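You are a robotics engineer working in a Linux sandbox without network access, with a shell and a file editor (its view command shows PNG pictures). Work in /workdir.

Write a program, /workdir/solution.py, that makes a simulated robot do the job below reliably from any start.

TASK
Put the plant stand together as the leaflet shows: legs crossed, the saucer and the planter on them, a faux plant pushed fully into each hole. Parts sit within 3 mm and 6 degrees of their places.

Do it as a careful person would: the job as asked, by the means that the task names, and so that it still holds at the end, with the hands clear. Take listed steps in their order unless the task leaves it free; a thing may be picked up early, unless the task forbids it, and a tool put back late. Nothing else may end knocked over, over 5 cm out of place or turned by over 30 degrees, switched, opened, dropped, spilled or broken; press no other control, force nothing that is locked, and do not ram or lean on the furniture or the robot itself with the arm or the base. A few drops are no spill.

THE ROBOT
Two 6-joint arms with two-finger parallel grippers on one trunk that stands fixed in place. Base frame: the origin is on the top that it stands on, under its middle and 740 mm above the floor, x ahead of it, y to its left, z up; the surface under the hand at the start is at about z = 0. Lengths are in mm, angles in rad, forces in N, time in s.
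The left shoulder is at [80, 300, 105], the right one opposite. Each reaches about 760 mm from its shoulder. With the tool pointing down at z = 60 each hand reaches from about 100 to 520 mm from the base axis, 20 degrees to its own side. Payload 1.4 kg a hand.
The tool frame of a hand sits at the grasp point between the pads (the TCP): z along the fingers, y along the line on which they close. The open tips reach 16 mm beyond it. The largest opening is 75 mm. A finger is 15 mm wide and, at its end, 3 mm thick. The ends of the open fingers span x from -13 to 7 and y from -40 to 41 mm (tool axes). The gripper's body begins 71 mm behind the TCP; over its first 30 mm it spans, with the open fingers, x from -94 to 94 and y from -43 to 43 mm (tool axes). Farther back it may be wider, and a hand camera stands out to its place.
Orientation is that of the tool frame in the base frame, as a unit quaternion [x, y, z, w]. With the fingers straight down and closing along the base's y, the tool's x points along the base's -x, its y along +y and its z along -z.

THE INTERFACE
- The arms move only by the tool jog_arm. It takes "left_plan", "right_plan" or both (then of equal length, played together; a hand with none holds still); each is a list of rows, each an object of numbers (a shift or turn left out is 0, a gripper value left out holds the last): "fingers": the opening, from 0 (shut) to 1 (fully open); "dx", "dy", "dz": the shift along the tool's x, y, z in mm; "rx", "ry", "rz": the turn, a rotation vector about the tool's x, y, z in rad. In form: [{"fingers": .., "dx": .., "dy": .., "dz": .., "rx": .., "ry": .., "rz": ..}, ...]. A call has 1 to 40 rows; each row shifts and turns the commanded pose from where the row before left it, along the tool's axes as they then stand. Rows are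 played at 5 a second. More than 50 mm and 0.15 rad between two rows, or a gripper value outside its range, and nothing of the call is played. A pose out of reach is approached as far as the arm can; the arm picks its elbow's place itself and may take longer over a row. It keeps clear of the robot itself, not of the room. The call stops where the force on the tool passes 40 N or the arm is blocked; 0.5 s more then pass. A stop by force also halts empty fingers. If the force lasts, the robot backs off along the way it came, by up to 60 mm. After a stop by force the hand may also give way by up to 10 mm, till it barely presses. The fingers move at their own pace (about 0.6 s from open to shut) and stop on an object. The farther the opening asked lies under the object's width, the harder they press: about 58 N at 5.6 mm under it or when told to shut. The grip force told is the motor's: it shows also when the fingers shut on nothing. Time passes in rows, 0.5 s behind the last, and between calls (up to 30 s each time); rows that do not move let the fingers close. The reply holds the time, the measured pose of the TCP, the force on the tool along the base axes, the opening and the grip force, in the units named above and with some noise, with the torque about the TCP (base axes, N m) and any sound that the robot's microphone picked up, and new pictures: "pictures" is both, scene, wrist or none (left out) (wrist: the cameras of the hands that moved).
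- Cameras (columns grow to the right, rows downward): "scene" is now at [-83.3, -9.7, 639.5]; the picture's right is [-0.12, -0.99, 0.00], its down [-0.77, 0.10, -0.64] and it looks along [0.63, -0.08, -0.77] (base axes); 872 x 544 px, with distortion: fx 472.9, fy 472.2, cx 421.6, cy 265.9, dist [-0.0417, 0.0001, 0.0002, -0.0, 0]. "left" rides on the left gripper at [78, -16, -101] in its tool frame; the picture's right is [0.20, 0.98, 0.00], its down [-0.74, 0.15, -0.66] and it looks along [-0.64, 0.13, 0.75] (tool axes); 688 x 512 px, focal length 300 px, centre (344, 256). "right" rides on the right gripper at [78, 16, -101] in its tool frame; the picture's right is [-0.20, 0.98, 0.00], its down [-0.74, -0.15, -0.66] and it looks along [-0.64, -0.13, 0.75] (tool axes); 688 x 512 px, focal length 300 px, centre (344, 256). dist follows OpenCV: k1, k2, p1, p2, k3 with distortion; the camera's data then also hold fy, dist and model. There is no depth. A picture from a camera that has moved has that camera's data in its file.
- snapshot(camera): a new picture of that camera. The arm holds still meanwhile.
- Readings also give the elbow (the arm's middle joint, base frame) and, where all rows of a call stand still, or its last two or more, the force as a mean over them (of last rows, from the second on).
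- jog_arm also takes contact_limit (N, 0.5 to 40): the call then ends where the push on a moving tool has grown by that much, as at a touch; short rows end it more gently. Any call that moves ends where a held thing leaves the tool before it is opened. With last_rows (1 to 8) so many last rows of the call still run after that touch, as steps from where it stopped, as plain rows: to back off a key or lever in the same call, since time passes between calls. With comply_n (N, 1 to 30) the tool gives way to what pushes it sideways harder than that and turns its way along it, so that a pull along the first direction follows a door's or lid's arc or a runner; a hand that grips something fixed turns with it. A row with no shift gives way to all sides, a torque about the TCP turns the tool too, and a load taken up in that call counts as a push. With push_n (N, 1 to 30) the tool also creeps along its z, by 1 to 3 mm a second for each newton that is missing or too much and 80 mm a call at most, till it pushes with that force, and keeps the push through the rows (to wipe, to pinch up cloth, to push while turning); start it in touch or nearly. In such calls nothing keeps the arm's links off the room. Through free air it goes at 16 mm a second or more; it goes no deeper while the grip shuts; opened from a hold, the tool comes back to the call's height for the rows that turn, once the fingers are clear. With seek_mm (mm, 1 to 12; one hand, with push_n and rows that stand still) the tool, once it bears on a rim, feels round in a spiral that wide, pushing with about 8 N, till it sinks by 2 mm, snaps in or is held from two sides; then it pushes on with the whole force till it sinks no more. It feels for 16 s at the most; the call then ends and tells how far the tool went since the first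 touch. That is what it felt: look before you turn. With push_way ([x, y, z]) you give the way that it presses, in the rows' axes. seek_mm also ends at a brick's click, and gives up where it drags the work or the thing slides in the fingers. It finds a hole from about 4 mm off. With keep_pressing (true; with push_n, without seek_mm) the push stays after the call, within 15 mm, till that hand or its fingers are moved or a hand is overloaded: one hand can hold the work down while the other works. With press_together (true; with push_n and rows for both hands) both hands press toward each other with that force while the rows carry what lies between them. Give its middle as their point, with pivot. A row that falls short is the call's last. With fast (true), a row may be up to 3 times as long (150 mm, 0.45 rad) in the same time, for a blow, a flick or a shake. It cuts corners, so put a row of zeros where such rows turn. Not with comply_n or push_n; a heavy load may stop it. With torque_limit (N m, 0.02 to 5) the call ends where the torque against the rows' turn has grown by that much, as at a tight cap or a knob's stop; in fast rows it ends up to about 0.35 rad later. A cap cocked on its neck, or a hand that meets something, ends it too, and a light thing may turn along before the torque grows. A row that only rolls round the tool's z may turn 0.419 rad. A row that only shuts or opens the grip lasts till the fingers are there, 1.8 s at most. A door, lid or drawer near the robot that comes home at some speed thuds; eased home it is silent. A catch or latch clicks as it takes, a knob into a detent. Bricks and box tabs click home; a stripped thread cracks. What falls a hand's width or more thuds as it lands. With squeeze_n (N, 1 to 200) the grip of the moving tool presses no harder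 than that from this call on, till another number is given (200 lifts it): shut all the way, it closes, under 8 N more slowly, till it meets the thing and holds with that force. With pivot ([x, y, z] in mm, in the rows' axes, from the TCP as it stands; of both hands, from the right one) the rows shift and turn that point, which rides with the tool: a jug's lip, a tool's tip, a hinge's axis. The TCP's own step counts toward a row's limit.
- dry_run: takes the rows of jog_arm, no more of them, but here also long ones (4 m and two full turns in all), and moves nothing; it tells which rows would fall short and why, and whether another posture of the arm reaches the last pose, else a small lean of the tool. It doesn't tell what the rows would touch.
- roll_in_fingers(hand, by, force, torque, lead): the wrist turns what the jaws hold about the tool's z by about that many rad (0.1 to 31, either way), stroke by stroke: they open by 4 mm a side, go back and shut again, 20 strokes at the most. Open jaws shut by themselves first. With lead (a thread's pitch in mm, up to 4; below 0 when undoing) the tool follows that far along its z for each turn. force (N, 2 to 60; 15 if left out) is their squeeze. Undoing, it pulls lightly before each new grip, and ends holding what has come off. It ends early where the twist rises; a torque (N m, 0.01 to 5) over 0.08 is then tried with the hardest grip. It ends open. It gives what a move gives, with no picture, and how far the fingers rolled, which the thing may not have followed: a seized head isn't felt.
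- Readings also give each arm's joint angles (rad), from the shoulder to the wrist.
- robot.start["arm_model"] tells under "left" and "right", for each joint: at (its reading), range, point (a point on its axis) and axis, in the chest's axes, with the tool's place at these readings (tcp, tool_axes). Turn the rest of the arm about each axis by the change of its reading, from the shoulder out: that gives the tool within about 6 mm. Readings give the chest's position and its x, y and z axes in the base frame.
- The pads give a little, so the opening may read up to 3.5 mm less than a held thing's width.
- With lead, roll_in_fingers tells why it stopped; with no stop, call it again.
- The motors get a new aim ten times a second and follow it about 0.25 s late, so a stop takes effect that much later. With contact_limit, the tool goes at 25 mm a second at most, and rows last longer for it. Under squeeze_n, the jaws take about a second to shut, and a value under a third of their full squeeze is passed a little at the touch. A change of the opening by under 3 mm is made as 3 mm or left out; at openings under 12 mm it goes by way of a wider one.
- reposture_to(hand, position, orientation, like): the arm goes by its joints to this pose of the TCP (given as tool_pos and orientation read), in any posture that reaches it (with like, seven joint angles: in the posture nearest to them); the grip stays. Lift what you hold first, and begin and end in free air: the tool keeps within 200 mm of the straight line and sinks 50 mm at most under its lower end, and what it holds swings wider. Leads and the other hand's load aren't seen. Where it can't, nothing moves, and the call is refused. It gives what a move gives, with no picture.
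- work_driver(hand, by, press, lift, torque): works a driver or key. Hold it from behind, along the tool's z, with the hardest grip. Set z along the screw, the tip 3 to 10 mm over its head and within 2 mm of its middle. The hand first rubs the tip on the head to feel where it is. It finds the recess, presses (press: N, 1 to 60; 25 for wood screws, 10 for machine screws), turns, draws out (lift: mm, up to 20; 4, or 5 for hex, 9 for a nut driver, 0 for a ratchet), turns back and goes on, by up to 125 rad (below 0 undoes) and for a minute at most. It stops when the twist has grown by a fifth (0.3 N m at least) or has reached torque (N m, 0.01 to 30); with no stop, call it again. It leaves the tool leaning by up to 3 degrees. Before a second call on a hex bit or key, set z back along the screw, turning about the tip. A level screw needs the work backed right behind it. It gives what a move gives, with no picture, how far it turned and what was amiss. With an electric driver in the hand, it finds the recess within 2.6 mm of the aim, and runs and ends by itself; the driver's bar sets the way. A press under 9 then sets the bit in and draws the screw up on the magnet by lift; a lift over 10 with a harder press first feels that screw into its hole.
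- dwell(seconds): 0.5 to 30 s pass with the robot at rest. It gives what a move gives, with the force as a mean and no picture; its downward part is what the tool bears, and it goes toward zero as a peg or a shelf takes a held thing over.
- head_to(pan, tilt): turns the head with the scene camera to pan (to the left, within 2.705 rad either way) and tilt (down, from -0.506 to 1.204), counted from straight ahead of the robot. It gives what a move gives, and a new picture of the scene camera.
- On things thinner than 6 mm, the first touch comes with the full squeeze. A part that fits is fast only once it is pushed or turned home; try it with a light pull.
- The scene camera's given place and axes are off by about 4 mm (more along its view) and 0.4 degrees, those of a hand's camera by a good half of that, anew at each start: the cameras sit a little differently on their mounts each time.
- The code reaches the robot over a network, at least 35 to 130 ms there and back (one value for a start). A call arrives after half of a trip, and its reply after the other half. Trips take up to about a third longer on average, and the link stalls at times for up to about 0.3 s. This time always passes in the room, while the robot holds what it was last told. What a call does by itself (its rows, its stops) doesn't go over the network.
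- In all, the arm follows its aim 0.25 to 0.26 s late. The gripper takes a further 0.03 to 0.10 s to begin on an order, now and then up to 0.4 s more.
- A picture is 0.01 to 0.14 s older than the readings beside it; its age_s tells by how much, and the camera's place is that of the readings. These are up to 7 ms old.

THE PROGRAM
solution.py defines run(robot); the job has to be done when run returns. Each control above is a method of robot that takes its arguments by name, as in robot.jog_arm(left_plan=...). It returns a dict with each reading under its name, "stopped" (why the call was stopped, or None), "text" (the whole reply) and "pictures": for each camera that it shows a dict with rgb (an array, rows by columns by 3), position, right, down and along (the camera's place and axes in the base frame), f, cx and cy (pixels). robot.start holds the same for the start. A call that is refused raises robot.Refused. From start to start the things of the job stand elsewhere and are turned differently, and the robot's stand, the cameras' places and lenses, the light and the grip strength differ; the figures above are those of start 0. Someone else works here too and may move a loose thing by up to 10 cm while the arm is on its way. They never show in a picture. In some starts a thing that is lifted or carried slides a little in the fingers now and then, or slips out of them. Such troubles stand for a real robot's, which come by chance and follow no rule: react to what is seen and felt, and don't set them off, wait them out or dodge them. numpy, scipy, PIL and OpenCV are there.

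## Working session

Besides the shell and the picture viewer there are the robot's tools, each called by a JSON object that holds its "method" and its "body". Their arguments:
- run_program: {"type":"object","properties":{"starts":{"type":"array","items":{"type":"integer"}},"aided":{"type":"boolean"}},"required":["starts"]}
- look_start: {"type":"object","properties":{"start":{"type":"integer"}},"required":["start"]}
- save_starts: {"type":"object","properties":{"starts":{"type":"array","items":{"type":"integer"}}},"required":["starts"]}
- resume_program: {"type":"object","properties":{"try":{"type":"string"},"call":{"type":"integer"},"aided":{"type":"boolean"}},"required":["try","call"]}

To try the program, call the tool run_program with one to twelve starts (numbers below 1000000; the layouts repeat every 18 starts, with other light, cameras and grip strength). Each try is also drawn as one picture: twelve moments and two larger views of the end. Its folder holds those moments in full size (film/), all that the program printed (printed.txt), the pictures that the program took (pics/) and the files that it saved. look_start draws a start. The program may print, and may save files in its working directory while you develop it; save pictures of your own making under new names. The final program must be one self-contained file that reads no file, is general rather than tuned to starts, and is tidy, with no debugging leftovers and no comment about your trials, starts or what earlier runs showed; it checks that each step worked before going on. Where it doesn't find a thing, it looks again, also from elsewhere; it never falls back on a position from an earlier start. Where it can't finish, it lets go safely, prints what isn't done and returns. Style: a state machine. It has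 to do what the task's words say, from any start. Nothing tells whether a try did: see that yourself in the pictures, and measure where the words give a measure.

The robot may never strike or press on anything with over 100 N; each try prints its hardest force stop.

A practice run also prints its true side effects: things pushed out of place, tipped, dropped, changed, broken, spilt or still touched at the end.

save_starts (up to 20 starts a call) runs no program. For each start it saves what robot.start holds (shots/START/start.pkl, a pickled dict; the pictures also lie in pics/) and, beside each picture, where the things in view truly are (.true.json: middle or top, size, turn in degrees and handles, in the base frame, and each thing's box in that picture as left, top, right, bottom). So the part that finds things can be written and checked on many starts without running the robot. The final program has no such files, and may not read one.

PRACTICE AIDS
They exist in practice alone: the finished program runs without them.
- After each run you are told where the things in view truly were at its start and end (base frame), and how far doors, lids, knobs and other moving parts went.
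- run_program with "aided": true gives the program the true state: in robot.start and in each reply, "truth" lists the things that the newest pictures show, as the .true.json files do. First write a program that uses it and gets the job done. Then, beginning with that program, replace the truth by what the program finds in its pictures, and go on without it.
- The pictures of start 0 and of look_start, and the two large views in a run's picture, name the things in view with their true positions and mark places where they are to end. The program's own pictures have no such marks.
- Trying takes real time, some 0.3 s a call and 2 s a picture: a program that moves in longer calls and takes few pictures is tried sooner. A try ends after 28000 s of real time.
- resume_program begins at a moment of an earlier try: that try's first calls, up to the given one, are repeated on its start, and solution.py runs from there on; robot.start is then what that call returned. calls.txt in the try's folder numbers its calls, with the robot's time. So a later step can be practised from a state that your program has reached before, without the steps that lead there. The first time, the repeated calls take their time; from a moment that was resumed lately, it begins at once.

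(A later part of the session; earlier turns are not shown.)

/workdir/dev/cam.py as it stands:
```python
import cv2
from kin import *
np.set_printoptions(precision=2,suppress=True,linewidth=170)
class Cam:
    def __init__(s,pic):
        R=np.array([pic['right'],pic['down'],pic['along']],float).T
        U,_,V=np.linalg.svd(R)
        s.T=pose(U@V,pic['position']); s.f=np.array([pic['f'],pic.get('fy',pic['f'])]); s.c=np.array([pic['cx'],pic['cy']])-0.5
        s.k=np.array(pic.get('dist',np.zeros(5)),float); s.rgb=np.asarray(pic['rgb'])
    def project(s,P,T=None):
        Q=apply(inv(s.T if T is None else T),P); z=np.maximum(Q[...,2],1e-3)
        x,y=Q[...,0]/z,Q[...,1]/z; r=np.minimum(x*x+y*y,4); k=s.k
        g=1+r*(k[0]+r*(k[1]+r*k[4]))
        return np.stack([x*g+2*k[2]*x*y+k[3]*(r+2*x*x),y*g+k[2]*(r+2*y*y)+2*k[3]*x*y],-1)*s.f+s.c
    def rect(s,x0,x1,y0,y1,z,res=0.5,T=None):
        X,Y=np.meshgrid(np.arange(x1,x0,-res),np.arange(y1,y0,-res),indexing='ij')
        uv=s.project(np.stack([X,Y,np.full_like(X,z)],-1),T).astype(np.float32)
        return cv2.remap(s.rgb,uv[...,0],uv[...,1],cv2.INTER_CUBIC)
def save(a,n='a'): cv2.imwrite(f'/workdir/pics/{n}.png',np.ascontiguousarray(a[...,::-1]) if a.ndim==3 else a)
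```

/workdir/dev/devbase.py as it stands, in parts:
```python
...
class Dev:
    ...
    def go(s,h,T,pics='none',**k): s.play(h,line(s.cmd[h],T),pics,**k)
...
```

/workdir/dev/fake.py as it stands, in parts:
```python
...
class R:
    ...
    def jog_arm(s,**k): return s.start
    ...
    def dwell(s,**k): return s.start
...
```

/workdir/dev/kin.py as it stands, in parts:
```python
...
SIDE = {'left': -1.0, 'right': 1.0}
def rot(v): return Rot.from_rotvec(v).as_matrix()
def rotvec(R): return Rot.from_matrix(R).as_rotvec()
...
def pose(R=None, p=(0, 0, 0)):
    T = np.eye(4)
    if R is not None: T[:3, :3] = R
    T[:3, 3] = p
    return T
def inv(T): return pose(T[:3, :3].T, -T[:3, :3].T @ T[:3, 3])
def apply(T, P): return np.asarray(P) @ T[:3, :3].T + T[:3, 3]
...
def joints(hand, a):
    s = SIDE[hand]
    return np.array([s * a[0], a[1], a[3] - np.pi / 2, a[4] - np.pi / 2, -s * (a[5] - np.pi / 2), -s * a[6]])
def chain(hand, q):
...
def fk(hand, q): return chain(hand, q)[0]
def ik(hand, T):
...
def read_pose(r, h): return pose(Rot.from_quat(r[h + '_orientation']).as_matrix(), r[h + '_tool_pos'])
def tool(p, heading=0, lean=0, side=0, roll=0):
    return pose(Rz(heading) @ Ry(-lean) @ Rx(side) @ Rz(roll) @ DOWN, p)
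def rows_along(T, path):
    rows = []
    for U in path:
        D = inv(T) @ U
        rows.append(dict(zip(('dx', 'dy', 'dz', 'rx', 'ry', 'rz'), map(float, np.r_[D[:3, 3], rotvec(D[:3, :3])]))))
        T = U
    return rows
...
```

View /workdir/pics/a.png

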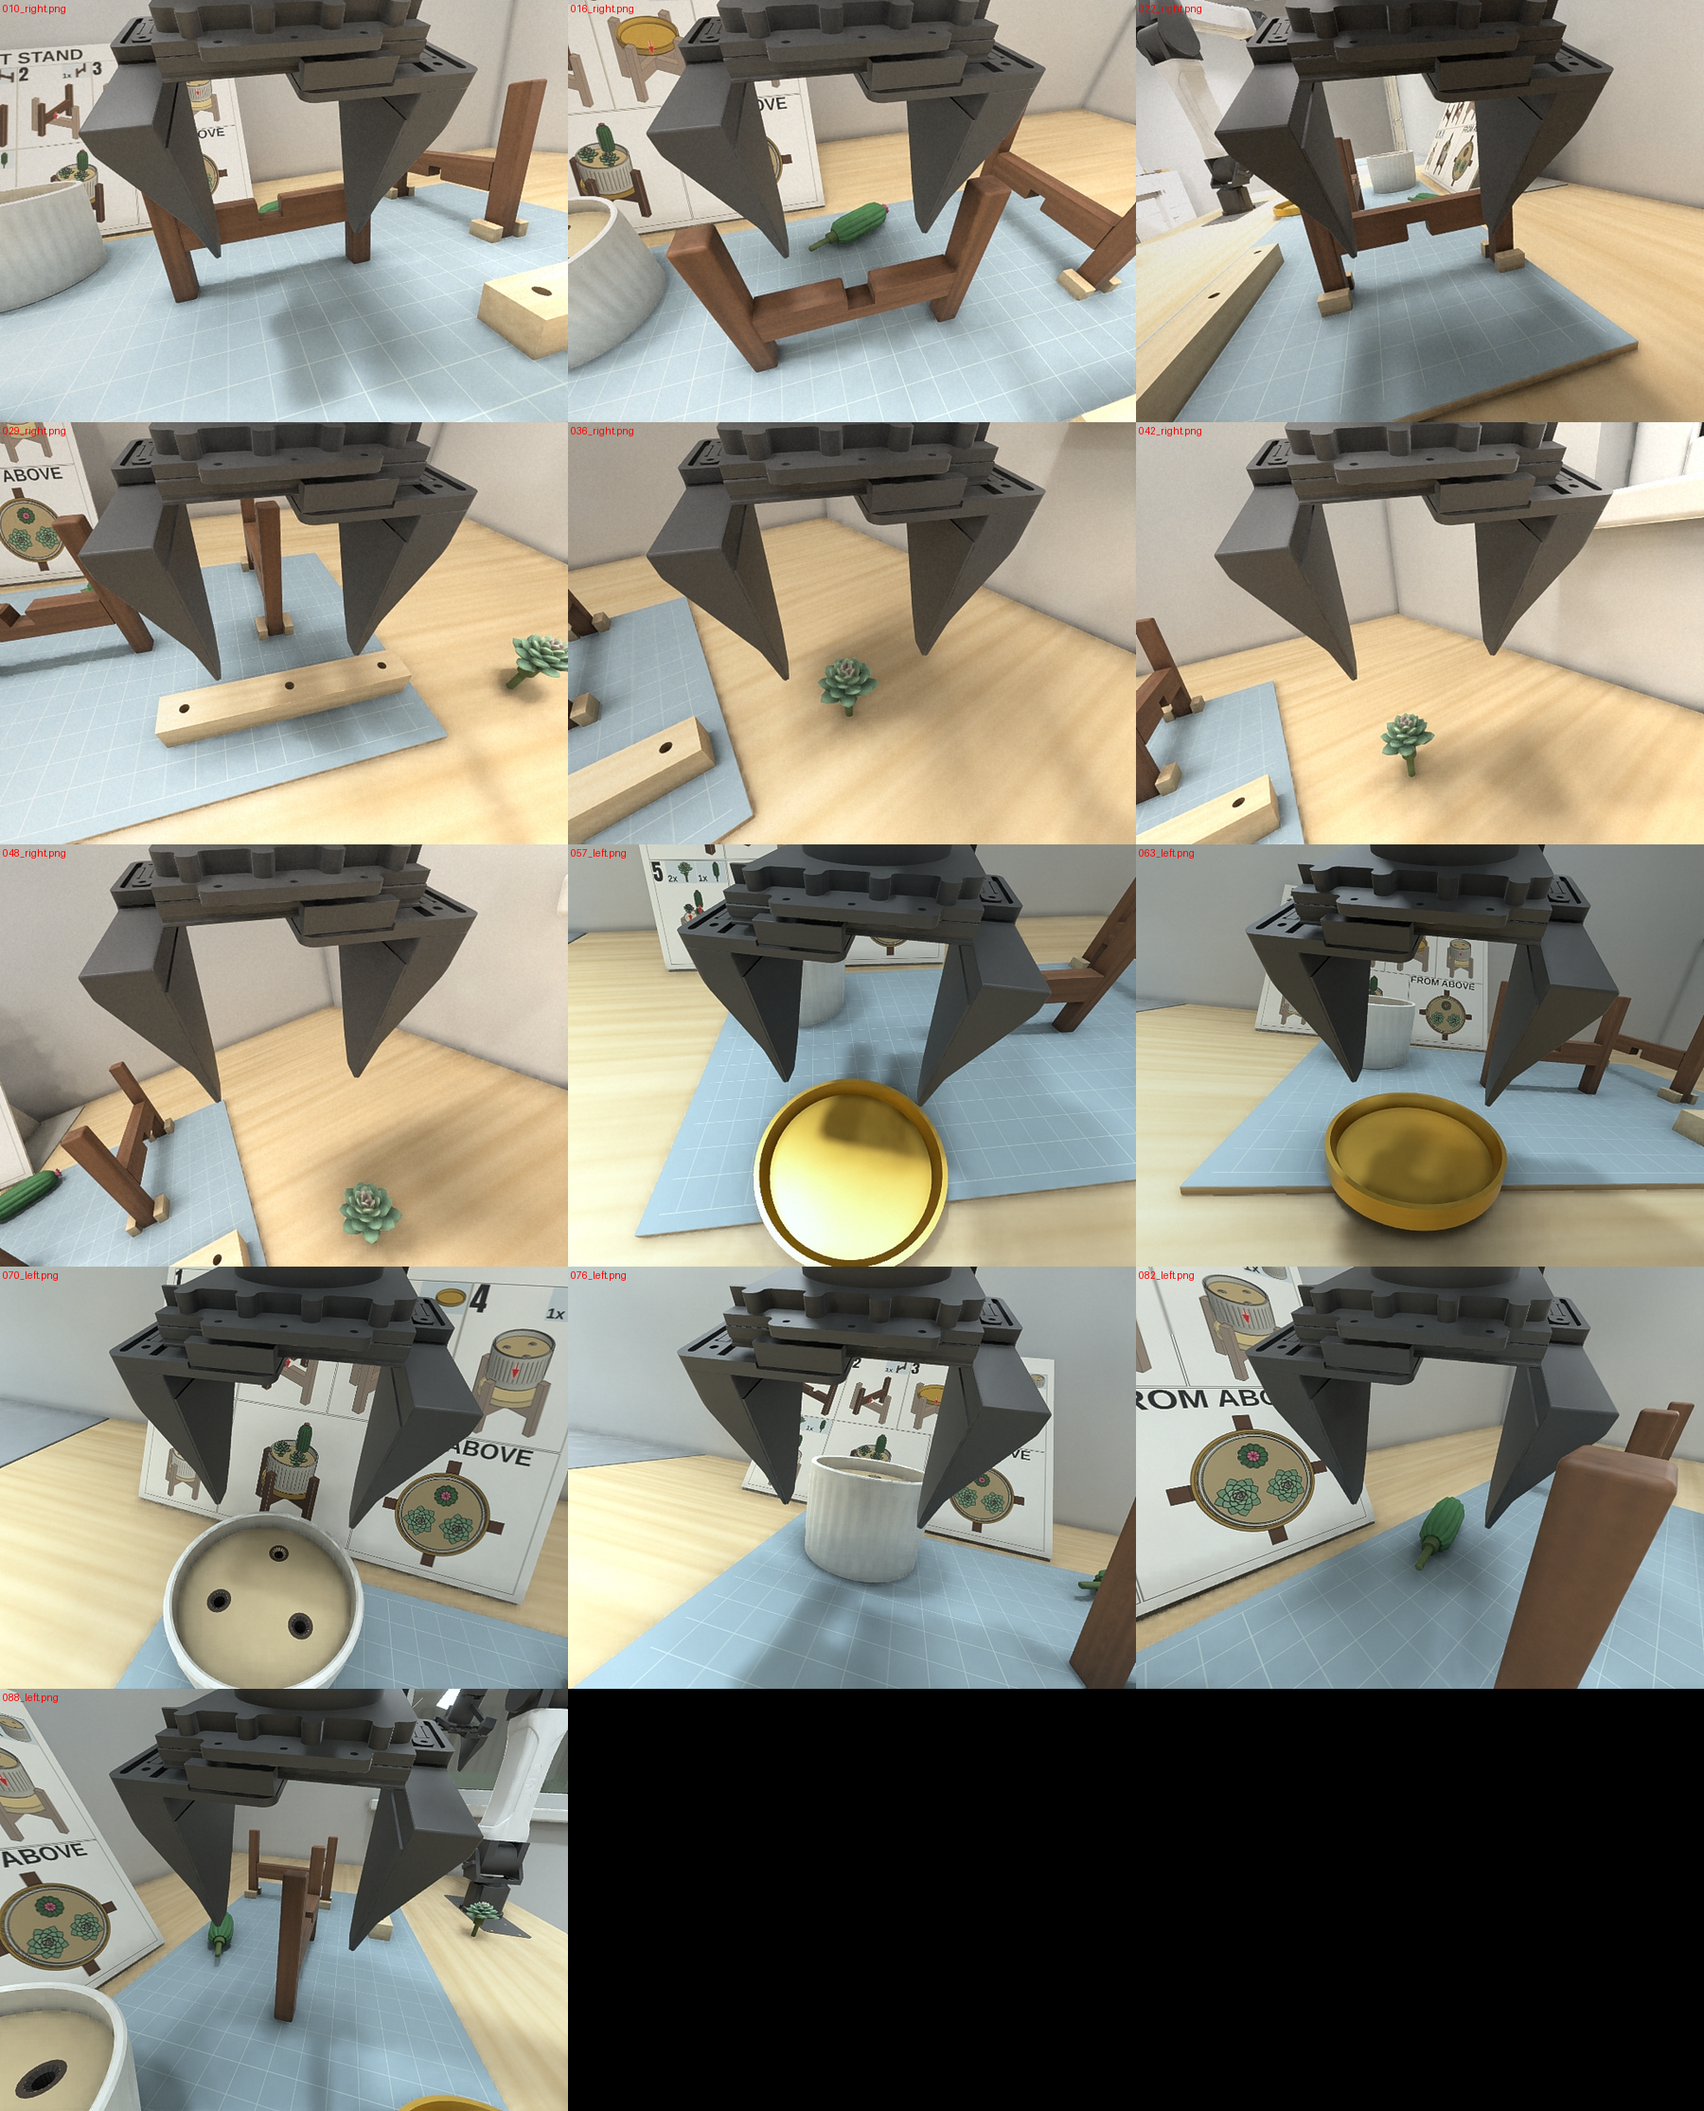

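```bash
cd /workdir/dev; cat > grid.py <<'EOF'
from cam import *
def chroma(rgb,s=1.5):
    L=np.log(cv2.GaussianBlur(rgb.astype(np.float32),(0,0),s)+4)
    return np.stack([L[...,2]-L[...,0],L[...,1]-(L[...,0]+L[...,2])/2],-1)
def rays(c,uv):
    p=(uv-c.c)/c.f; q=p.copy()
    for _ in range(6):
        r=(q**2).sum(-1,keepdims=True); x,y=q[...,:1],q[...,1:]; k=c.k
        t=np.concatenate([2*k[2]*x*y+k[3]*(r+2*x*x),k[2]*(r+2*y*y)+2*k[3]*x*y],-1)
        q=(p-t)/(1+r*(k[0]+r*(k[1]+r*k[4])))
    return np.concatenate([q,np.ones_like(q[...,:1])],-1)
def ground(c,d,T,z):
    w=d@T[:3,:3].T; t=(z-T[2,3])/np.minimum(w[...,2],-1e-3)
    return T[:3,3]+w*t[...,None]
def ridges(c,T):
    """T: camera in mat frame"""
    H,W=c.rgb.shape[:2]
    ch=chroma(c.rgb)
    uv=np.stack(np.meshgrid(np.arange(W),np.arange(H)),-1).astype(float)
    d=rays(c,uv); P=ground(c,d,T,0)
    ins=(np.abs(P[...,0])<170)&(np.abs(P[...,1])<320)
    g=np.log(c.rgb.astype(np.float32)@np.float32([.4,.45,.15])+8)
    b=ch[...,0]
    ref=np.percentile(b[ins],85)
    m=ins&(b>ref-0.13)&(g>np.median(g[ins&(b>ref-0.05)])-0.7)
    m=cv2.erode(m.astype(np.uint8),np.ones((7,7)))>0
    s=cv2.GaussianBlur(g,(0,0),1.1)
    gx,gy=cv2.Sobel(s,cv2.CV_32F,1,0)/8,cv2.Sobel(s,cv2.CV_32F,0,1)/8
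    xx,yy,xy=cv2.Sobel(s,cv2.CV_32F,2,0)/4,cv2.Sobel(s,cv2.CV_32F,0,2)/4,cv2.Sobel(s,cv2.CV_32F,1,1)/4
    lam=-(xx+yy)/2+np.sqrt((xx-yy)**2/4+xy**2)
    wt=np.clip(-(xx+yy),0,None)*m
    a=0.5*np.arctan2(cv2.GaussianBlur(-2*xy*wt,(0,0),2.5),cv2.GaussianBlur((yy-xx)*wt,(0,0),2.5))
    nx,ny=np.cos(a),np.sin(a)
    cur=-(xx*nx*nx+2*xy*nx*ny+yy*ny*ny)
    t=(gx*nx+gy*ny)/np.maximum(cur,1e-6)
    noise=1.48*np.median(np.abs(xy[m]))*1.7
    k=m&(cur>max(2.5*noise,0.001))&(np.abs(t)<0.55)
    n=np.stack([nx[k],ny[k]],-1)
    return uv[k]+n*t[k][:,None],n,m
def locate(c,T,dbg=False):
    uv,n,m=ridges(c,T)
    d=rays(c,uv); d2=rays(c,uv+n[:,::-1]*[1,-1]); N=np.cross(d,d2); N/=np.linalg.norm(N,axis=1,keepdims=True)
    R=T[:3,:3].copy()
    for s in (0.15,0.1,0.06,0.04,0.03,0.03,0.02,0.02):
        Nw=N@R.T; ax=np.argmin(np.abs(Nw[:,:2]),1); e=Nw[np.arange(len(ax)),ax]
        J=np.cross(Nw,np.eye(3)[ax]); w=1/(1+(e/s)**2)**2
        R=rot(-np.linalg.solve(J.T@(J*w[:,None])+np.eye(3)*1e-1,J.T@(w*e)))@R
    good=np.abs(e)<0.12; d,ax,uv,n=d[good],1-ax[good],uv[good],n[good]
    T=pose(R,T[:3,3]); i=np.arange(len(ax))
    P=ground(c,d,T,0)-T[:3,3]; v=P[i,ax]
    w=np.exp(-((P[:,:2]-np.median(P[:,:2],0))**2).sum(1)/2/90**2)
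    S=np.linspace(0.9,1.1,81)
    Z=np.array([(np.exp(2j*np.pi*S[:,None]*v[ax==a]/20)*w[ax==a]).sum(1) for a in (0,1)])
    b=np.argmax(np.abs(Z).sum(0))
    for a in (0,1):
        t=-np.angle(Z[a,b])*20/2/np.pi; T[a,3]+=(t-T[a,3]+10)%20-10
    T[2,3]*=S[b]
    P0=ground(c,d,T,0); dist=np.linalg.norm(P0[:,:2]-np.median(P0[:,:2],0),axis=1)
    for it,(s,rad) in enumerate([(4,80),(3,120),(2,200),(1.5,400),(1,900),(0.7,900),(0.6,900),(0.6,900)]):
        P=ground(c,d,T,0); Q=P.copy(); Q[i,ax]=np.round(P[i,ax]/20)*20
        e=((c.project(Q,T)-uv)*n).sum(1)
        J=np.array([((c.project(Q,nudge(T,x))-uv)*n).sum(1)-e for x in np.eye(6)*[1e-4,1e-4,1e-4,.01,.01,.01]]).T/[1e-4,1e-4,1e-4,.01,.01,.01]
        w=1/(1+(e/s)**2)**2*(dist<rad)
        T=nudge(T,-np.linalg.solve(J.T@(J*w[:,None])+np.diag([1e3]*3+[.01]*3),J.T@(w*e)))
    # outline check for the cell
    best=[]
    mm=cv2.dilate(m.astype(np.uint8),np.ones((7,7)))
    ys,xs=np.nonzero(mm[::3,::3]); G=ground(c,rays(c,np.c_[xs,ys]*3.0),T,0)
    for sx in (-20,0,20):
        for sy in (-20,0,20):
            best.append((int(((np.abs(G[:,0]+sx)>153)|(np.abs(G[:,1]+sy)>303)).sum()),sx,sy))
    return T,dict(n=len(e),inl=float((np.abs(e)<1).mean()),med=float(np.median(np.abs(e))),cell=sorted(best,key=lambda b:(b[0],abs(b[1])+abs(b[2])))[0],c0=best[4][0])
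def nudge(T,x): return pose(rot(x[:3])@T[:3,:3],T[:3,3]+x[3:])
if __name__=='__main__':
    import pickle,sys
    for run in sys.argv[1:]:
        L=pickle.load(open(f'../runs/{run}/log.pkl','rb')); M=pose(None,[368,3,6]); out=[]
        for l in L:
            for h,p in l['r']['pictures'].items():
                c=Cam(p)
                try: T,info=locate(c,inv(M)@c.T)
                except Exception as ex: print(ex); continue
                T=M@T
                print(h[0],T[:3,3]-c.T[:3,3],np.degrees(rotvec(T[:3,:3]@c.T[:3,:3].T)),info['n'],round(info['inl'],2),round(info['med'],2),info['cell'],info['c0'])
                out.append(dict(h=h,T=T,info=info,cam=c,r=l['r'],cmd=l.get('cmd')))
        pickle.dump(out,open(f'loc_{run}.pkl','wb'))
EOF
time python3 grid.py 005_start11
```

```text
s [60.1  -0.19  1.96] [ 0.54 -0.13 -0.04] 1108 0.98 0.21 (186, -20, 0) 310
l [  9.15 -22.34   2.35] [ 0.66 -1.97  3.69] 3493 0.97 0.18 (0, -20, 20) 101
l [30.57  9.47  3.7 ] [-1.58 -2.3   3.6 ] 4640 1.0 0.16 (173, -20, -20) 435
l [  7.05 -24.45   3.04] [-0.03 -1.89  3.54] 3543 0.96 0.17 (0, -20, 20) 132
l [25.49 13.27 -0.38] [-2.27 -2.71  3.51] 2626 0.98 0.17 (88, -20, -20) 415
l [ 6.62 19.47  5.41] [-0.07 -2.06  3.39] 3660 0.99 0.16 (0, -20, 0) 316
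l [ 5.39 -3.47  3.28] [-0.99 -2.8   3.25] 3132 0.96 0.16 (0, -20, 0) 114
l [32.52 -7.06  2.44] [-0.84 -2.35  3.76] 3220 0.98 0.17 (60, -20, 0) 180
l [36.22 -7.64  2.36] [ 0.59 -2.58  3.48] 2782 0.98 0.21 (233, -20, 0) 576
l [23.25 13.85 -1.86] [-2.81 -3.53  3.22] 3843 0.99 0.16 (111, -20, 0) 299
l [  7.82 -21.47   3.93] [ 0.1  -1.23  3.29] 2648 0.98 0.16 (0, -20, 20) 488
l [-10.45 -25.52   1.19] [-0.3  -2.58  3.21] 4368 0.98 0.19 (0, 0, 20) 28
l [28.95 10.86  1.38] [-1.26 -2.41  3.59] 3195 0.99 0.16 (21, -20, -20) 157
l [8.25 1.73 6.77] [ 0.86 -1.72  3.23] 2924 0.99 0.18 (0, -20, 0) 141
l [-11.78 -26.2    0.45] [-0.99 -2.65  3.6 ] 4432 0.98 0.2 (0, 0, 20) 42
l [ 5.17 -6.47  1.07] [-1.53 -2.15  3.71] 3771 0.99 0.17 (0, -20, 0) 146
l [26.61 15.56  0.38] [-1.74 -2.7   3.34] 2171 0.98 0.18 (76, -20, -20) 437
l [-11.58 -26.73   0.57] [-0.86 -2.66  3.71] 3994 0.98 0.2 (0, 0, 20) 40
l [30.13 12.25  0.73] [ 0.28 -2.46  3.15] 3390 0.98 0.18 (71, -20, -20) 433
l [ 5.5  -4.45  2.43] [-1.23 -2.14  3.41] 2995 0.99 0.17 (0, -20, 0) 132
l [22.31  3.97  1.29] [-3.66 -1.49  3.39] 1450 0.98 0.12 (31, -20, 0) 84
l [ 8.54 -6.27  2.98] [-0.54 -2.07  3.33] 3012 0.98 0.16 (0, -20, 0) 279
l [24.99 -6.41 -1.34] [-1.77 -4.16  3.35] 3747 0.99 0.17 (73, -20, 0) 186
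r [ 20.61 -14.69  -1.12] [-1.43  0.31 -2.57] 3210 0.99 0.2 (0, -20, 20) 243
r [-5.56 24.7  -0.91] [ 0.28  1.78 -2.02] 1692 0.96 0.16 (0, 0, -20) 20
r [ 41.62 -15.23   1.99] [-1.25  1.69 -2.26] 2581 0.99 0.2 (75, -20, 20) 499
r [ 20.62 -14.71  -2.01] [-1.1   0.29 -2.42] 3039 0.99 0.18 (0, -20, 20) 172
r [13.74  2.35  0.61] [-1.5   0.13 -2.37] 2894 0.98 0.16 (0, -20, 0) 132
r [22.97  5.69  1.28] [-0.65  1.45 -2.11] 2589 0.98 0.2 (0, -20, 0) 196
r [22.73  6.23  2.28] [-0.04  1.81 -2.03] 1990 0.98 0.17 (0, -20, 0) 222
r [-6.91 18.62 -0.11] [-1.36  0.44 -2.62] 2560 0.99 0.17 (0, 0, 0) 0
r [42.63  5.9   1.28] [-0.03  1.58 -2.12] 2152 0.97 0.19 (204, -20, 0) 515
r [13.63 -0.74  0.13] [-1.29  0.47 -2.62] 2663 0.99 0.16 (0, -20, 0) 172
r [-3.87  5.76  0.67] [-1.74  0.98 -2.11] 4577 0.97 0.18 (0, 0, 0) 0
r [ 14.95 -19.6   -3.45] [-0.06 -0.54 -2.39] 2445 0.97 0.18 (0, -20, 20) 289
r [ 20.6  -12.95   1.56] [-1.86  1.51 -1.95] 3856 0.97 0.19 (110, -20, 20) 169
r [27.25  4.74  2.  ] [ 0.32  2.06 -1.94] 3272 0.98 0.15 (0, -20, 0) 228
r [-7.64 21.86  0.07] [-0.5   1.73 -2.38] 1990 0.97 0.18 (0, 0, -20) 2
r [-25.02  21.65   1.17] [-1.71  1.1  -2.37] 4030 0.99 0.15 (0, 20, -20) 382
r [40.96  6.48 -2.21] [-1.06  0.64 -2.44] 4344 0.99 0.18 (180, -20, 0) 482
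r [24.11  5.27 -0.55] [-0.63  0.41 -2.09] 2117 0.98 0.22 (0, -20, 0) 167
r [19.06  5.65  2.26] [-0.45  1.74 -2.07] 3504 0.98 0.22 (0, -20, 0) 145
r [ 15.04 -17.95  -2.09] [-0.52 -0.03 -2.56] 2596 1.0 0.17 (0, -20, 20) 196
r [-6.89 20.73  2.38] [-1.6   1.29 -2.1 ] 2983 0.98 0.17 (0, 0, 0) 0
r [-0.64  3.37 -2.09] [-0.29  0.05 -2.24] 3232 0.98 0.18 (0, 0, 0) 0
real	0m6.507s
user	0m6.052s
sys	0m0.576s
```

```bash
cd /workdir/dev; python3 grid.py 005_start29 006_start11 > /dev/null; cat > cal.py <<'EOF'
from cam import *
import pickle,sys
from scipy.optimize import least_squares
def load(runs,h):
    D=[]
    for run in runs:
        for o in pickle.load(open(f'loc_{run}.pkl','rb')):
            if o['h']==h and o['info']['inl']>0.9:
                U=read_pose(o['r'],h); D.append((ik(h,U),inv(U)@o['cam'].T,o['T'],ik(h,o['cmd'])))
    return D
def nudge(T,x): return pose(rot(x[:3])@T[:3,:3],T[:3,3]+x[3:])
def grav(h,q):
    T,P,A=chain(h,q)
    c=[(P[1]+P[2])/2,(P[2]+P[3])/2,P[3],P[4],apply(T,[-44,0,-100])]; m=[1.4,1.0,0.4,0.3,0.7]
    return np.array([sum(m[k]*np.cross(c[k]-P[j],[0,0,-9.81e-3])@A[j] for k in range(5) if k+1>=j) for j in range(6)])
if __name__=='__main__':
  for runs in (['005_start11','006_start11'],['005_start29']):
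    for h in SIDE:
        D=load(runs,h); C=D[0][1].copy(); C[:3,3]=np.mean([d[1][:3,3] for d in D],0); C[:3,:3]=Rot.from_matrix([d[1][:3,:3] for d in D]).mean().as_matrix()
        def res(x,pw,full):
            o=[]
            for q,_,T,qc in D:
                g=grav(h,q)
                U=fk(h,q+x[:6]+(x[12:18]*g+x[18:24]*np.tanh((qc-q)/0.004) if full else 0))@nudge(C,x[6:12])
                e=T[:3,3]-U[:3,3]; e[:2]=(e[:2]+10)%20-10
                o.append(np.r_[e*[pw,pw,1],np.degrees(rotvec(T[:3,:3]@U[:3,:3].T))*4])
            return np.r_[np.ravel(o),x[:6]/0.04,x[6:9]/0.005,x[9:12]/2,x[12:]/0.03]
        x=np.zeros(24)
        x=least_squares(res,x,args=(0,0),x_scale='jac').x
        for full in (0,1):
            x=least_squares(res,x,args=(1,full),x_scale='jac',loss='soft_l1').x
            e=res(x,1,full)[:len(D)*6].reshape(-1,6); e[:,3:]/=4
            print(runs[0],h,len(D),'off',np.degrees(x[:6]),'cam',np.degrees(x[6:9]),x[9:12],'rms',e.std(0))
        print('    flex',np.degrees(x[12:18]),'lash',np.degrees(x[18:24]))
        if runs[0]=='005_start11' and h=='left': print(C,C[:3,:3].round(4).tolist())
EOF
python3 cal.py
```

```text
005_start11 left 28 off [ 0.29  0.6  -1.26 -1.94  2.27  2.56] cam [ 0.17 -0.1  -0.08] [-0.07  1.41 -1.12] rms [1.1  2.79 1.73 0.3  0.24 0.16]
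005_start11 left 28 off [ 0.32  0.74 -2.95 -1.68  2.2   2.49] cam [ 0.07 -0.14 -0.08] [ 0.54  1.17 -1.01] rms [1.11 2.73 1.58 0.23 0.31 0.12]
    flex [ 0.    0.    0.31 -0.4   0.28  0.  ] lash [-0.14 -0.11 -0.08 -0.07 -0.19 -0.08]
[[   0.2    -0.74   -0.64   77.98]
 [   0.98    0.15    0.13  -16.28]
 [   0.     -0.66    0.75 -100.46]
 [   0.      0.      0.      1.  ]] [[0.2024, -0.7388, -0.6428], [0.9793, 0.1532, 0.1323], [0.0007, -0.6562, 0.7546]]
005_start11 right 29 off [ 0.03  0.19 -0.08  0.84 -1.1  -2.24] cam [ 0.01  0.06 -0.04] [-0.25  2.4   1.31] rms [1.07 1.   1.28 0.34 0.23 0.16]
005_start11 right 29 off [ 0.03  0.13 -1.96  0.36 -1.15 -2.24] cam [-0.03  0.03 -0.05] [-0.33  2.6   0.53] rms [0.93 0.8  1.35 0.29 0.26 0.09]
    flex [-0.    0.03  0.41  0.91 -0.46 -0.  ] lash [-0.16 -0.06 -0.06  0.02 -0.03 -0.08]
005_start29 left 22 off [ 0.44  0.69 -1.13 -2.1   2.08  2.41] cam [-0.25 -0.05 -0.03] [-5.09  0.37  4.6 ] rms [0.82 2.55 1.5  0.28 0.24 0.17]
005_start29 left 22 off [ 0.48  0.92 -0.84 -1.97  2.05  2.35] cam [-0.33 -0.11 -0.02] [-4.34  0.04  4.2 ] rms [0.81 2.25 1.37 0.22 0.27 0.09]
    flex [ 0.   -0.01 -0.08 -0.32 -0.43  0.  ] lash [-0.19 -0.13 -0.07 -0.11 -0.18 -0.11]
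005_start29 right 21 off [-0.03  0.26 -0.2   0.93 -1.12 -2.  ] cam [ 0.21 -0.17  0.04] [ 3.35 -0.09 -2.6 ] rms [0.71 0.6  0.81 0.27 0.12 0.14]
005_start29 right 21 off [-0.04  0.07 -0.57  0.52 -1.23 -1.99] cam [ 0.13 -0.19  0.03] [ 3.23  0.12 -2.98] rms [0.69 0.4  0.82 0.21 0.12 0.07]
    flex [-0.    0.06  0.08  0.92 -0.81 -0.  ] lash [-0.12 -0.08 -0.07 -0.02 -0.11 -0.07]
```

```bash
cd /workdir/dev; cat > cal2.py <<'EOF'
from cal import *
for runs in (['005_start11','006_start11'],['005_start29']):
    for h in SIDE:
        D=load(runs,h); C=D[0][1].copy(); C[:3,3]=np.mean([d[1][:3,3] for d in D],0); C[:3,:3]=Rot.from_matrix([d[1][:3,:3] for d in D]).mean().as_matrix()
        def res(x,pw,full):
            o=[]
            for q,_,T,qc in D:
                g=grav(h,q)
                U=fk(h,q+x[:6]+(x[12:18]*g+x[18:24]*np.tanh((qc-q)/0.004) if full else 0)+(x[30:36]*q if full>2 else 0))@nudge(C,x[6:12])
                if full>1: U=pose(rot(x[24:27]),x[27:30])@U
                e=T[:3,3]-U[:3,3]; e[:2]=(e[:2]+10)%20-10
                o.append(np.r_[e*[pw,pw,1],np.degrees(rotvec(T[:3,:3]@U[:3,:3].T))*4])
            return np.r_[np.ravel(o),x[:6]/0.04,x[6:9]/0.005,x[9:12]/2,x[12:27]/0.03,x[27:30]/5,x[30:]/0.02]
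        x=np.zeros(36)
        x=least_squares(res,x,args=(0,0),x_scale='jac').x
        for full in (1,2,3):
            x=least_squares(res,x,args=(1,full),x_scale='jac',loss='soft_l1').x
            e=res(x,1,full)[:len(D)*6].reshape(-1,6); e[:,3:]/=4
            print(runs[0],h,len(D),'off',np.degrees(x[:6]),'cam',np.degrees(x[6:9]),x[9:12],'rms',e.std(0))
        print('    flex',np.degrees(x[12:18]),'lash',np.degrees(x[18:24]),'base',np.degrees(x[24:27]),x[27:30],'gain',np.degrees(x[30:]))
EOF
python3 cal2.py
```

```text
005_start11 left 28 off [ 0.32  0.74 -2.95 -1.68  2.2   2.49] cam [ 0.07 -0.14 -0.08] [ 0.54  1.17 -1.01] rms [1.11 2.73 1.58 0.23 0.31 0.12]
005_start11 left 28 off [ 1.09 -0.59 -0.08 -2.35  2.34  3.5 ] cam [ 0.13 -0.14 -0.05] [ 2.28  0.19 -4.75] rms [0.54 0.65 0.39 0.11 0.11 0.12]
005_start11 left 28 off [ 1.03 -0.57  0.09 -2.3   2.32  3.52] cam [ 0.13 -0.14 -0.05] [ 2.21  0.16 -4.57] rms [0.54 0.62 0.38 0.12 0.1  0.12]
    flex [-0.    0.08  0.07  0.06  0.21 -0.  ] lash [-0.11 -0.07 -0.04 -0.03 -0.12 -0.11] base [-0.1  -0.66 -1.72] [ 4.12  1.5  -0.83] gain [-0.09 -0.07  0.01 -0.25 -0.23  0.02]
005_start11 right 29 off [ 0.03  0.13 -1.96  0.36 -1.15 -2.24] cam [-0.03  0.03 -0.05] [-0.33  2.6   0.53] rms [0.93 0.8  1.35 0.29 0.26 0.09]
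005_start11 right 29 off [-0.49  0.04 -0.27  0.65 -0.9  -2.69] cam [-0.02  0.12 -0.04] [-0.13  2.5  -0.45] rms [0.43 0.41 0.82 0.08 0.13 0.07]
005_start11 right 29 off [-0.5  -0.07 -0.34  0.66 -0.87 -2.69] cam [-0.    0.11 -0.04] [-0.19  2.47 -0.44] rms [0.45 0.38 0.77 0.08 0.12 0.07]
    flex [-0.    0.09  0.22  0.37  0.38 -0.  ] lash [-0.19 -0.07 -0.03 -0.02 -0.08 -0.06] base [ 0.12 -0.95  0.88] [ 2.24 -1.49 -1.18] gain [ 0.03 -0.02  0.15  0.45 -0.35  0.04]
005_start29 left 22 off [ 0.48  0.92 -0.84 -1.97  2.05  2.35] cam [-0.33 -0.11 -0.02] [-4.34  0.04  4.2 ] rms [0.81 2.25 1.37 0.22 0.27 0.09]
005_start29 left 22 off [ 1.05 -0.6  -0.11 -2.36  2.41  3.5 ] cam [-0.14 -0.06  0.01] [-2.95 -0.88 -0.17] rms [0.48 0.6  0.45 0.12 0.1  0.08]
005_start29 left 22 off [ 1.08 -0.68 -0.19 -2.36  2.41  3.5 ] cam [-0.13 -0.06  0.01] [-2.94 -0.88 -0.19] rms [0.48 0.61 0.45 0.12 0.1  0.08]
    flex [ 0.    0.06  0.16 -0.04  0.02 -0.  ] lash [-0.17 -0.03 -0.04 -0.07 -0.11 -0.12] base [ 0.04 -0.4  -1.69] [ 4.06  1.28 -1.97] gain [ 0.04 -0.07  0.    0.19 -0.03  0.  ]
005_start29 right 21 off [-0.04  0.07 -0.57  0.52 -1.23 -1.99] cam [ 0.13 -0.19  0.03] [ 3.23  0.12 -2.98] rms [0.69 0.4  0.82 0.21 0.12 0.07]
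005_start29 right 21 off [-0.38  0.25 -0.15  0.79 -1.   -2.37] cam [ 0.13 -0.16  0.04] [ 3.17  0.01 -2.84] rms [0.39 0.26 0.5  0.06 0.11 0.06]
005_start29 right 21 off [-0.34  0.28 -0.12  0.76 -0.98 -2.39] cam [ 0.12 -0.17  0.04] [ 3.2   0.   -2.79] rms [0.4  0.26 0.5  0.06 0.11 0.05]
    flex [0.   0.07 0.05 0.67 0.27 0.  ] lash [-0.15 -0.07 -0.02 -0.02 -0.1  -0.03] base [ 0.25 -0.82  0.66] [ 1.6  -1.05 -0.32] gain [-0.07 -0.02  0.05  0.03 -0.31 -0.05]
```

```bash
cd /workdir/dev; cat > e3.py <<'EOF'
def run(robot):
    d=Dev(robot); out=[]
    for h in SIDE:
        sg=-SIDE[h]
        d.go(h,tool([400,292*sg,140]))
        d.go(h,tool([400,292*sg,220],lean=0.45))
    h='right'
    for T in (tool([380,-250,230],0.15,0.55),tool([250,-450,120],-0.6,0.1)):
        r=robot.reposture_to(hand=h,position=T[:3,3].tolist(),orientation=Rot.from_matrix(T[:3,:3]).as_quat().tolist())
        print(r['text'][:900])
        d.cmd[h]=T; q0=ik(h,T)
        seq=np.r_[0,0,np.arange(1,11),np.arange(9,-11,-1),np.arange(-9,6)]*0.25
        for sgn in (np.array([1,1,-1,1,1,1]),):
            for a in seq:
                qc=q0+np.radians(a)*sgn
                U=fk(h,qc); r=robot.jog_arm(right_plan=rows_along(d.cmd[h],[U])+[{}]); d.cmd[h]=U
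                e=np.degrees(qc-joints(h,r[h+'_joint angles']))*sgn
                print(a,a-e,e,r[h+'_contact_force'])
        for k in range(3):
            r=robot.dwell(seconds=3); print('dwell',np.degrees(qc-joints(h,r[h+'_joint angles']))*sgn)
EOF
cat kin.py devbase.py e3.py > ../solution.py
```

```text
(no output)
```

{"method": "run_program", "body": {"starts": [1]}}

```text
start 1: the program ran to its end; ended at 128 s after 106 calls; force stops 0; side effects: none; picture: runs/007_start1/film.png
truly, at the start (base frame, mm): crossing leg frame middle [428.0, -97.0, 69.0], turned 0.0 degrees; gilt saucer middle [243.0, 322.0, 14.0], turned 142.0 degrees; white planter middle [449.0, 359.0, 47.0], turned 60.0 degrees; faux cactus middle [506.0, -32.0, 21.0], turned -53.0 degrees; faux succulent middle [103.0, -88.0, 29.0], turned -120.0 degrees; faux succulent middle [157.0, -196.0, 29.0], turned 52.0 degrees; notched leg frame middle [368.0, 103.0, 69.0], turned -90.0 degrees; planter project board middle [368.0, 103.0, 15.0], turned -90.0 degrees; plant stand leaflet middle [647.0, 370.0, 133.0], turned -90.0 degrees
truly, at the end (base frame, mm): crossing leg frame middle [428.0, -97.0, 69.0], turned 0.0 degrees; gilt saucer middle [243.0, 322.0, 14.0], turned 142.0 degrees; white planter middle [449.0, 359.0, 47.0], turned 60.0 degrees; faux cactus middle [506.0, -32.0, 21.0], turned -53.0 degrees; faux succulent middle [103.0, -88.0, 29.0], turned -120.0 degrees; faux succulent middle [157.0, -196.0, 29.0], turned 52.0 degrees; notched leg frame middle [368.0, 103.0, 69.0], turned -90.0 degrees; plant stand leaflet middle [647.0, 370.0, 133.0], turned -90.0 degrees; planter project board middle [368.0, 103.0, 15.0], turned -90.0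 degrees
.48  0.06 -2.29  1.61 -7.36 -1.53] [17.5, 11.5, 9.5]
-0.75 [ 3.8  -0.84  1.62 -2.62  7.14  0.62] [-4.55  0.09 -2.37  1.87 -7.89 -1.37] [15.9, 11.8, 10.4]
-1.0 [ 3.8  -0.96  1.5  -2.8   7.14  0.4 ] [-4.8  -0.04 -2.5   1.8  -8.14 -1.4 ] [17.4, 12.5, 11.0]
-1.25 [ 3.58 -1.36  1.1  -3.6   7.37  0.11] [-4.83  0.11 -2.35  2.35 -8.62 -1.36] [18.3, 13.3, 10.6]
-1.5 [ 3.52 -1.53  0.93 -3.94  7.54  0.11] [-5.02  0.03 -2.43  2.44 -9.04 -1.61] [18.2, 13.7, 10.5]
-1.75 [ 3.4  -1.53  0.93 -4.    7.77 -0.12] [-5.15 -0.22 -2.68  2.25 -9.52 -1.63] [18.5, 13.3, 8.8]
-2.0 [ 3.4  -2.05  0.3  -4.92  7.77 -0.58] [-5.4   0.05 -2.3   2.92 -9.77 -1.42] [18.3, 14.0, 9.7]
-2.25 [ 3.29 -2.28  0.19 -5.09  7.77 -0.58] [ -5.54   0.03  -2.44   2.84 -10.02  -1.67] [20.9, 14.5, 10.1]
-2.5 [ 3.   -2.45  0.13 -5.49  8.35 -0.81] [ -5.5   -0.05  -2.63   2.99 -10.85  -1.69] [20.6, 14.6, 9.9]
-2.25 [ 3.12 -2.45  0.13 -5.49  8.46 -0.81] [ -5.37   0.2   -2.38   3.24 -10.71  -1.44] [19.4, 15.5, 8.9]
-2.0 [ 3.12 -2.45  0.01 -5.49  8.46 -0.81] [ -5.12   0.45  -2.01   3.49 -10.46  -1.19] [18.7, 15.0, 8.5]
-1.75 [ 3.12 -2.45  0.01 -5.43  8.58 -0.81] [ -4.87   0.7   -1.76   3.68 -10.33  -0.94] [17.3, 15.3, 7.2]
-1.5 [ 3.12 -2.45  0.01 -5.43  8.58 -0.81] [ -4.62   0.95  -1.51   3.93 -10.08  -0.69] [13.9, 15.8, 6.3]
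-1.25 [ 3.17 -2.45  0.01 -5.43  8.58 -0.81] [-4.42  1.2  -1.26  4.18 -9.83 -0.44] [10.1, 16.5, 3.4]
-1.0 [ 3.17 -2.45  0.01 -5.43  8.63 -0.81] [-4.17  1.45 -1.01  4.43 -9.63 -0.19] [10.9, 15.6, 4.1]
-0.75 [ 3.29 -2.45  0.01 -5.32  8.63 -0.81] [-4.04  1.7  -0.76  4.57 -9.38  0.06] [9.2, 16.2, 2.2]
-0.5 [ 3.29 -2.33  0.13 -5.09  8.63 -0.58] [-3.79  1.83 -0.63  4.59 -9.13  0.08] [6.4, 16.7, 1.8]
-0.25 [ 3.29 -2.05  0.42 -4.63  8.63 -0.41] [-3.54  1.8  -0.67  4.38 -8.88  0.16] [6.4, 17.1, 1.5]
0.0 [ 3.4  -1.76  0.7  -4.    8.63 -0.18] [-3.4   1.76 -0.7   4.   -8.63  0.18] [6.6, 15.0, 2.8]
0.25 [ 3.4  -1.76  0.7  -3.94  8.63  0.11] [-3.15  2.01 -0.45  4.19 -8.38  0.14] [5.7, 15.4, 1.7]
0.5 [ 3.4  -1.47  0.99 -3.43  8.63  0.4 ] [-2.9   1.97 -0.49  3.93 -8.13  0.1 ] [5.7, 13.9, 2.1]
0.75 [ 3.52 -1.13  1.33 -2.74  8.63  0.8 ] [-2.77  1.88 -0.58  3.49 -7.88 -0.05] [4.0, 13.7, 1.4]
1.0 [ 3.52 -1.07  1.39 -2.51  8.63  0.91] [-2.52  2.07 -0.39  3.51 -7.63  0.09] [3.8, 14.4, 2.1]
1.25 [ 3.58 -0.96  1.39 -2.34  8.63  1.08] [-2.33  2.21 -0.14  3.59 -7.38  0.17] [2.5, 12.4, 2.3]
dwell [-2.33  2.09 -0.25  3.47 -7.33  0.17]
dwell [-2.44  1.98 -0.37  3.36 -7.33  0.17]
dwell [-2.44  1.98 -0.37  3.24 -7.21  0.17]
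```

```bash
cd /workdir; cat $(ls -d runs/*_start1 | tail -1)/printed.txt | grep -v '^left_\|^chest' | sed -n 5,68p | cut -c1-150
```

```text
clock: 5.9
right_tool_pos: [376.1, -249.8, 229.5]
right_orientation: [-0.065, 0.964, 0.026, 0.255]
right_contact_force: [4.9, -0.4, 6.1]
right_wrist_torque: [0.08, 0.14, -0.06]
right_width: 75.0
right_finger_force: 0.0
right_joint angles: [0.15, -0.059, 0.0, 1.499, 1.183, 1.562, 0.019]
right_elbow: [64.1, -299.1, 369.0]
head pan, tilt: [0.48, 1.049]
0.0 [-0.22  0.85  1.    1.38  0.68 -0.69] [ 0.22 -0.85 -1.   -1.38 -0.68  0.69] [4.3, -0.2, 5.2]
0.0 [-0.22  0.85  1.    1.38  0.68 -0.69] [ 0.22 -0.85 -1.   -1.38 -0.68  0.69] [5.5, 0.0, 4.8]
0.25 [-0.22  0.85  0.89  1.38  0.8  -0.51] [ 0.47 -0.6  -0.64 -1.13 -0.55  0.76] [2.7, -0.7, 3.6]
0.5 [-0.05  0.85  0.89  1.38  0.8  -0.11] [ 0.55 -0.35 -0.39 -0.88 -0.3   0.61] [3.4, -1.4, 2.9]
0.75 [0.06 0.85 0.89 1.38 0.85 0.12] [ 0.69 -0.1  -0.14 -0.63 -0.1   0.63] [2.7, 0.2, 3.6]
1.0 [0.58 0.96 0.89 1.27 0.8  0.12] [ 0.42  0.04  0.11 -0.27  0.2   0.88] [-2.0, -1.1, -3.0]
1.25 [0.58 0.96 0.89 1.27 0.97 0.8 ] [ 0.67  0.29  0.36 -0.02  0.28  0.45] [-2.5, -1.0, -1.2]
1.5 [0.98 0.96 0.89 1.27 0.85 0.8 ] [0.52 0.54 0.61 0.23 0.65 0.7 ] [-2.7, -2.4, -2.2]
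1.75 [1.09 1.02 0.89 1.27 0.97 1.09] [0.66 0.73 0.86 0.48 0.78 0.66] [-6.9, -1.3, -6.7]
2.0 [1.55 1.13 0.89 1.27 0.97 1.2 ] [0.45 0.87 1.11 0.73 1.03 0.8 ] [-5.8, -3.1, -5.9]
2.25 [1.78 1.13 0.89 1.27 1.2  1.61] [0.47 1.12 1.36 0.98 1.05 0.64] [-6.9, -2.3, -6.6]
2.5 [1.78 1.25 0.89 1.27 1.48 1.78] [0.72 1.25 1.61 1.23 1.02 0.72] [-6.1, -1.7, -6.9]
2.25 [1.78 1.25 1.   1.27 1.48 2.01] [0.47 1.   1.25 0.98 0.77 0.24] [-5.5, -1.3, -5.9]
2.0 [1.78 1.25 1.   1.27 1.48 1.89] [0.22 0.75 1.   0.73 0.52 0.11] [-5.1, -1.5, -5.7]
1.75 [1.55 1.25 1.   1.27 1.48 1.89] [ 0.2   0.5   0.75  0.48  0.27 -0.14] [-3.7, -0.1, -3.9]
1.5 [1.5  1.25 1.12 1.27 1.48 1.89] [ 0.    0.25  0.38  0.23  0.02 -0.39] [-3.6, 0.0, -3.7]
1.25 [1.38 1.25 1.12 1.38 1.37 1.89] [-0.13  0.    0.13 -0.13 -0.12 -0.64] [-0.2, 0.6, -0.1]
1.0 [1.38 1.25 1.12 1.38 1.25 1.61] [-0.38 -0.25 -0.12 -0.38 -0.25 -0.61] [2.8, 1.7, 1.5]
0.75 [1.27 1.25 1.12 1.38 1.25 1.61] [-0.52 -0.5  -0.37 -0.63 -0.5  -0.86] [2.3, 1.1, 2.4]
0.5 [1.09 1.13 0.89 1.38 1.25 1.26] [-0.59 -0.63 -0.39 -0.88 -0.75 -0.76] [6.3, 2.6, 5.3]
0.25 [0.69 1.13 0.78 1.38 1.25 1.09] [-0.44 -0.88 -0.53 -1.13 -1.   -0.84] [2.3, 2.7, 1.3]
0.0 [0.58 1.13 0.6  1.04 1.2  0.8 ] [-0.58 -1.13 -0.6  -1.04 -1.2  -0.8 ] [6.9, 2.0, 5.5]
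-0.25 [0.46 1.13 0.6  1.04 0.68 0.4 ] [-0.71 -1.38 -0.85 -1.29 -0.93 -0.65] [5.9, 0.9, 5.6]
-0.5 [-0.11  0.85  0.32  0.64  0.68  0.29] [-0.39 -1.35 -0.82 -1.14 -1.18 -0.79] [6.7, 2.7, 6.1]
-0.75 [-0.45  0.62  0.09  0.58  0.39  0.12] [-0.3  -1.37 -0.84 -1.33 -1.14 -0.87] [7.2, 1.4, 6.2]
-1.0 [-0.62  0.22 -0.43  0.24  0.16 -0.28] [-0.38 -1.22 -0.57 -1.24 -1.16 -0.72] [7.4, 1.4, 5.2]
-1.25 [-0.85  0.05 -0.48 -0.05 -0.01 -0.63] [-0.4  -1.3  -0.77 -1.2  -1.24 -0.62] [4.8, 3.2, 4.3]
-1.5 [-1.03 -0.07 -0.48 -0.16 -0.24 -0.63] [-0.47 -1.43 -1.02 -1.34 -1.26 -0.87] [6.4, 2.3, 4.9]
-1.75 [-1.25 -0.47 -1.   -0.74 -0.64 -1.09] [-0.5  -1.28 -0.75 -1.01 -1.11 -0.66] [6.1, 2.0, 5.5]
-2.0 [-1.71 -0.58 -1.12 -0.74 -0.64 -1.32] [-0.29 -1.42 -0.88 -1.26 -1.36 -0.68] [5.1, 0.4, 3.9]
-2.25 [-1.71 -0.76 -1.12 -0.85 -0.92 -1.49] [-0.54 -1.49 -1.13 -1.4  -1.33 -0.76] [6.3, 2.0, 6.5]
-2.5 [-1.94 -0.87 -1.12 -0.85 -1.44 -1.89] [-0.56 -1.63 -1.38 -1.65 -1.06 -0.61] [6.0, 2.0, 6.1]
-2.25 [-1.83 -0.87 -1.23 -0.85 -1.44 -1.89] [-0.42 -1.38 -1.02 -1.4  -0.81 -0.36] [6.0, 0.8, 5.8]
-2.0 [-1.83 -0.87 -1.23 -0.97 -1.44 -1.89] [-0.17 -1.13 -0.77 -1.03 -0.56 -0.11] [3.2, 0.1, 1.5]
-1.75 [-1.66 -0.87 -1.23 -0.97 -1.44 -1.89] [-0.09 -0.88 -0.52 -0.78 -0.31  0.14] [3.9, 1.4, 2.8]
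-1.5 [-1.66 -0.87 -1.23 -0.97 -1.32 -1.83] [ 0.16 -0.63 -0.27 -0.53 -0.18  0.33] [3.7, 0.6, 2.8]
-1.25 [-1.54 -0.87 -1.23 -0.97 -1.32 -1.83] [ 0.29 -0.38 -0.02 -0.28  0.07  0.58] [0.9, -0.9, -1.1]
-1.0 [-1.43 -0.87 -1.29 -0.97 -1.21 -1.49] [ 0.43 -0.13  0.29 -0.03  0.21  0.49] [-1.4, -2.2, -0.3]
-0.75 [-1.43 -0.87 -1.29 -0.97 -1.21 -1.43] [0.68 0.12 0.54 0.22 0.46 0.68] [0.8, -0.5, -0.7]
-0.5 [-1.03 -0.87 -1.29 -0.97 -1.21 -1.09] [0.53 0.37 0.79 0.47 0.71 0.59] [-2.5, -2.2, -3.6]
-0.25 [-0.85 -0.87 -1.23 -0.97 -1.1  -0.92] [0.6  0.62 0.98 0.72 0.85 0.67] [-3.7, -2.5, -4.1]
0.0 [-0.34 -0.76 -1.12 -0.97 -1.1  -0.8 ] [0.34 0.76 1.12 0.97 1.1  0.8 ] [-6.0, -2.2, -6.6]
0.25 [-0.34 -0.76 -1.12 -0.97 -0.81 -0.63] [0.59 1.01 1.37 1.22 1.06 0.88] [-6.5, -1.5, -7.5]
0.5 [-0.22 -0.36 -0.71 -0.56 -0.52 -0.11] [0.72 0.86 1.21 1.06 1.02 0.61] [-5.2, -1.9, -6.6]
0.75 [ 0.06  0.22 -0.03 -0.22 -0.41  0.12] [0.69 0.53 0.78 0.97 1.16 0.63] [-6.0, -2.4, -8.0]
1.0 [ 0.58  0.16 -0.03 -0.16 -0.12  0.29] [0.42 0.84 1.03 1.16 1.12 0.71] [-4.0, -1.3, -4.9]
1.25 [ 0.75  0.33 -0.03 -0.05 -0.12  0.46] [0.5  0.92 1.28 1.3  1.37 0.79] [-5.8, -2.1, -6.8]
dwell [0.5  0.92 1.16 1.18 1.37 0.79]
dwell [0.38 0.92 1.05 1.18 1.37 0.79]
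dwell [0.38 0.8  0.93 1.18 1.26 0.79]
clock: 67.8
right_tool_pos: [290.0, -434.3, 138.0]
right_orientation: [0.252, 0.96, 0.012, 0.118]
right_contact_force: [15.4, 13.3, 13.6]
```

```bash
cd /workdir/dev; python3 -c "
from cam import *
import pickle,json
ims=[]
for s in (1,5,7,8):
    S=pickle.load(open(f'../shots/{s}/start.pkl','rb')); c=Cam(S['pictures']['scene'])
    b=[t for t in json.load(open(f'../shots/{s}/pics/000_scene.true.json'))['things'] if 'board' in t['name']][0]['centre']
    a=c.rect(b[0]-500,b[0]+500,b[1]-900,b[1]+700,0,2.0).copy()
    for k in range(0,800,50): a[:,k]=(255,0,0) if k!=350 else (0,0,255)
    for k in range(0,500,50): a[k]=(255,0,0) if k!=250 else (0,0,255)
    ims.append(a)
save(np.vstack([np.hstack(ims[:2]),np.hstack(ims[2:])]))
"; python3 -c "
from PIL import Image; import glob
a=Image.open('/workdir/pics/a.png').resize((1280,800)); b=Image.open(sorted(glob.glob('/workdir/runs/007_start1/film/*.png'))[-1]); print(b.size)
M=Image.new('RGB',(1280,800+400)); M.paste(a,(0,0)); M.paste(b.resize((640,400)),(0,800)); M.save('/workdir/pics/a.png')"
```

```text
(640, 400)
```

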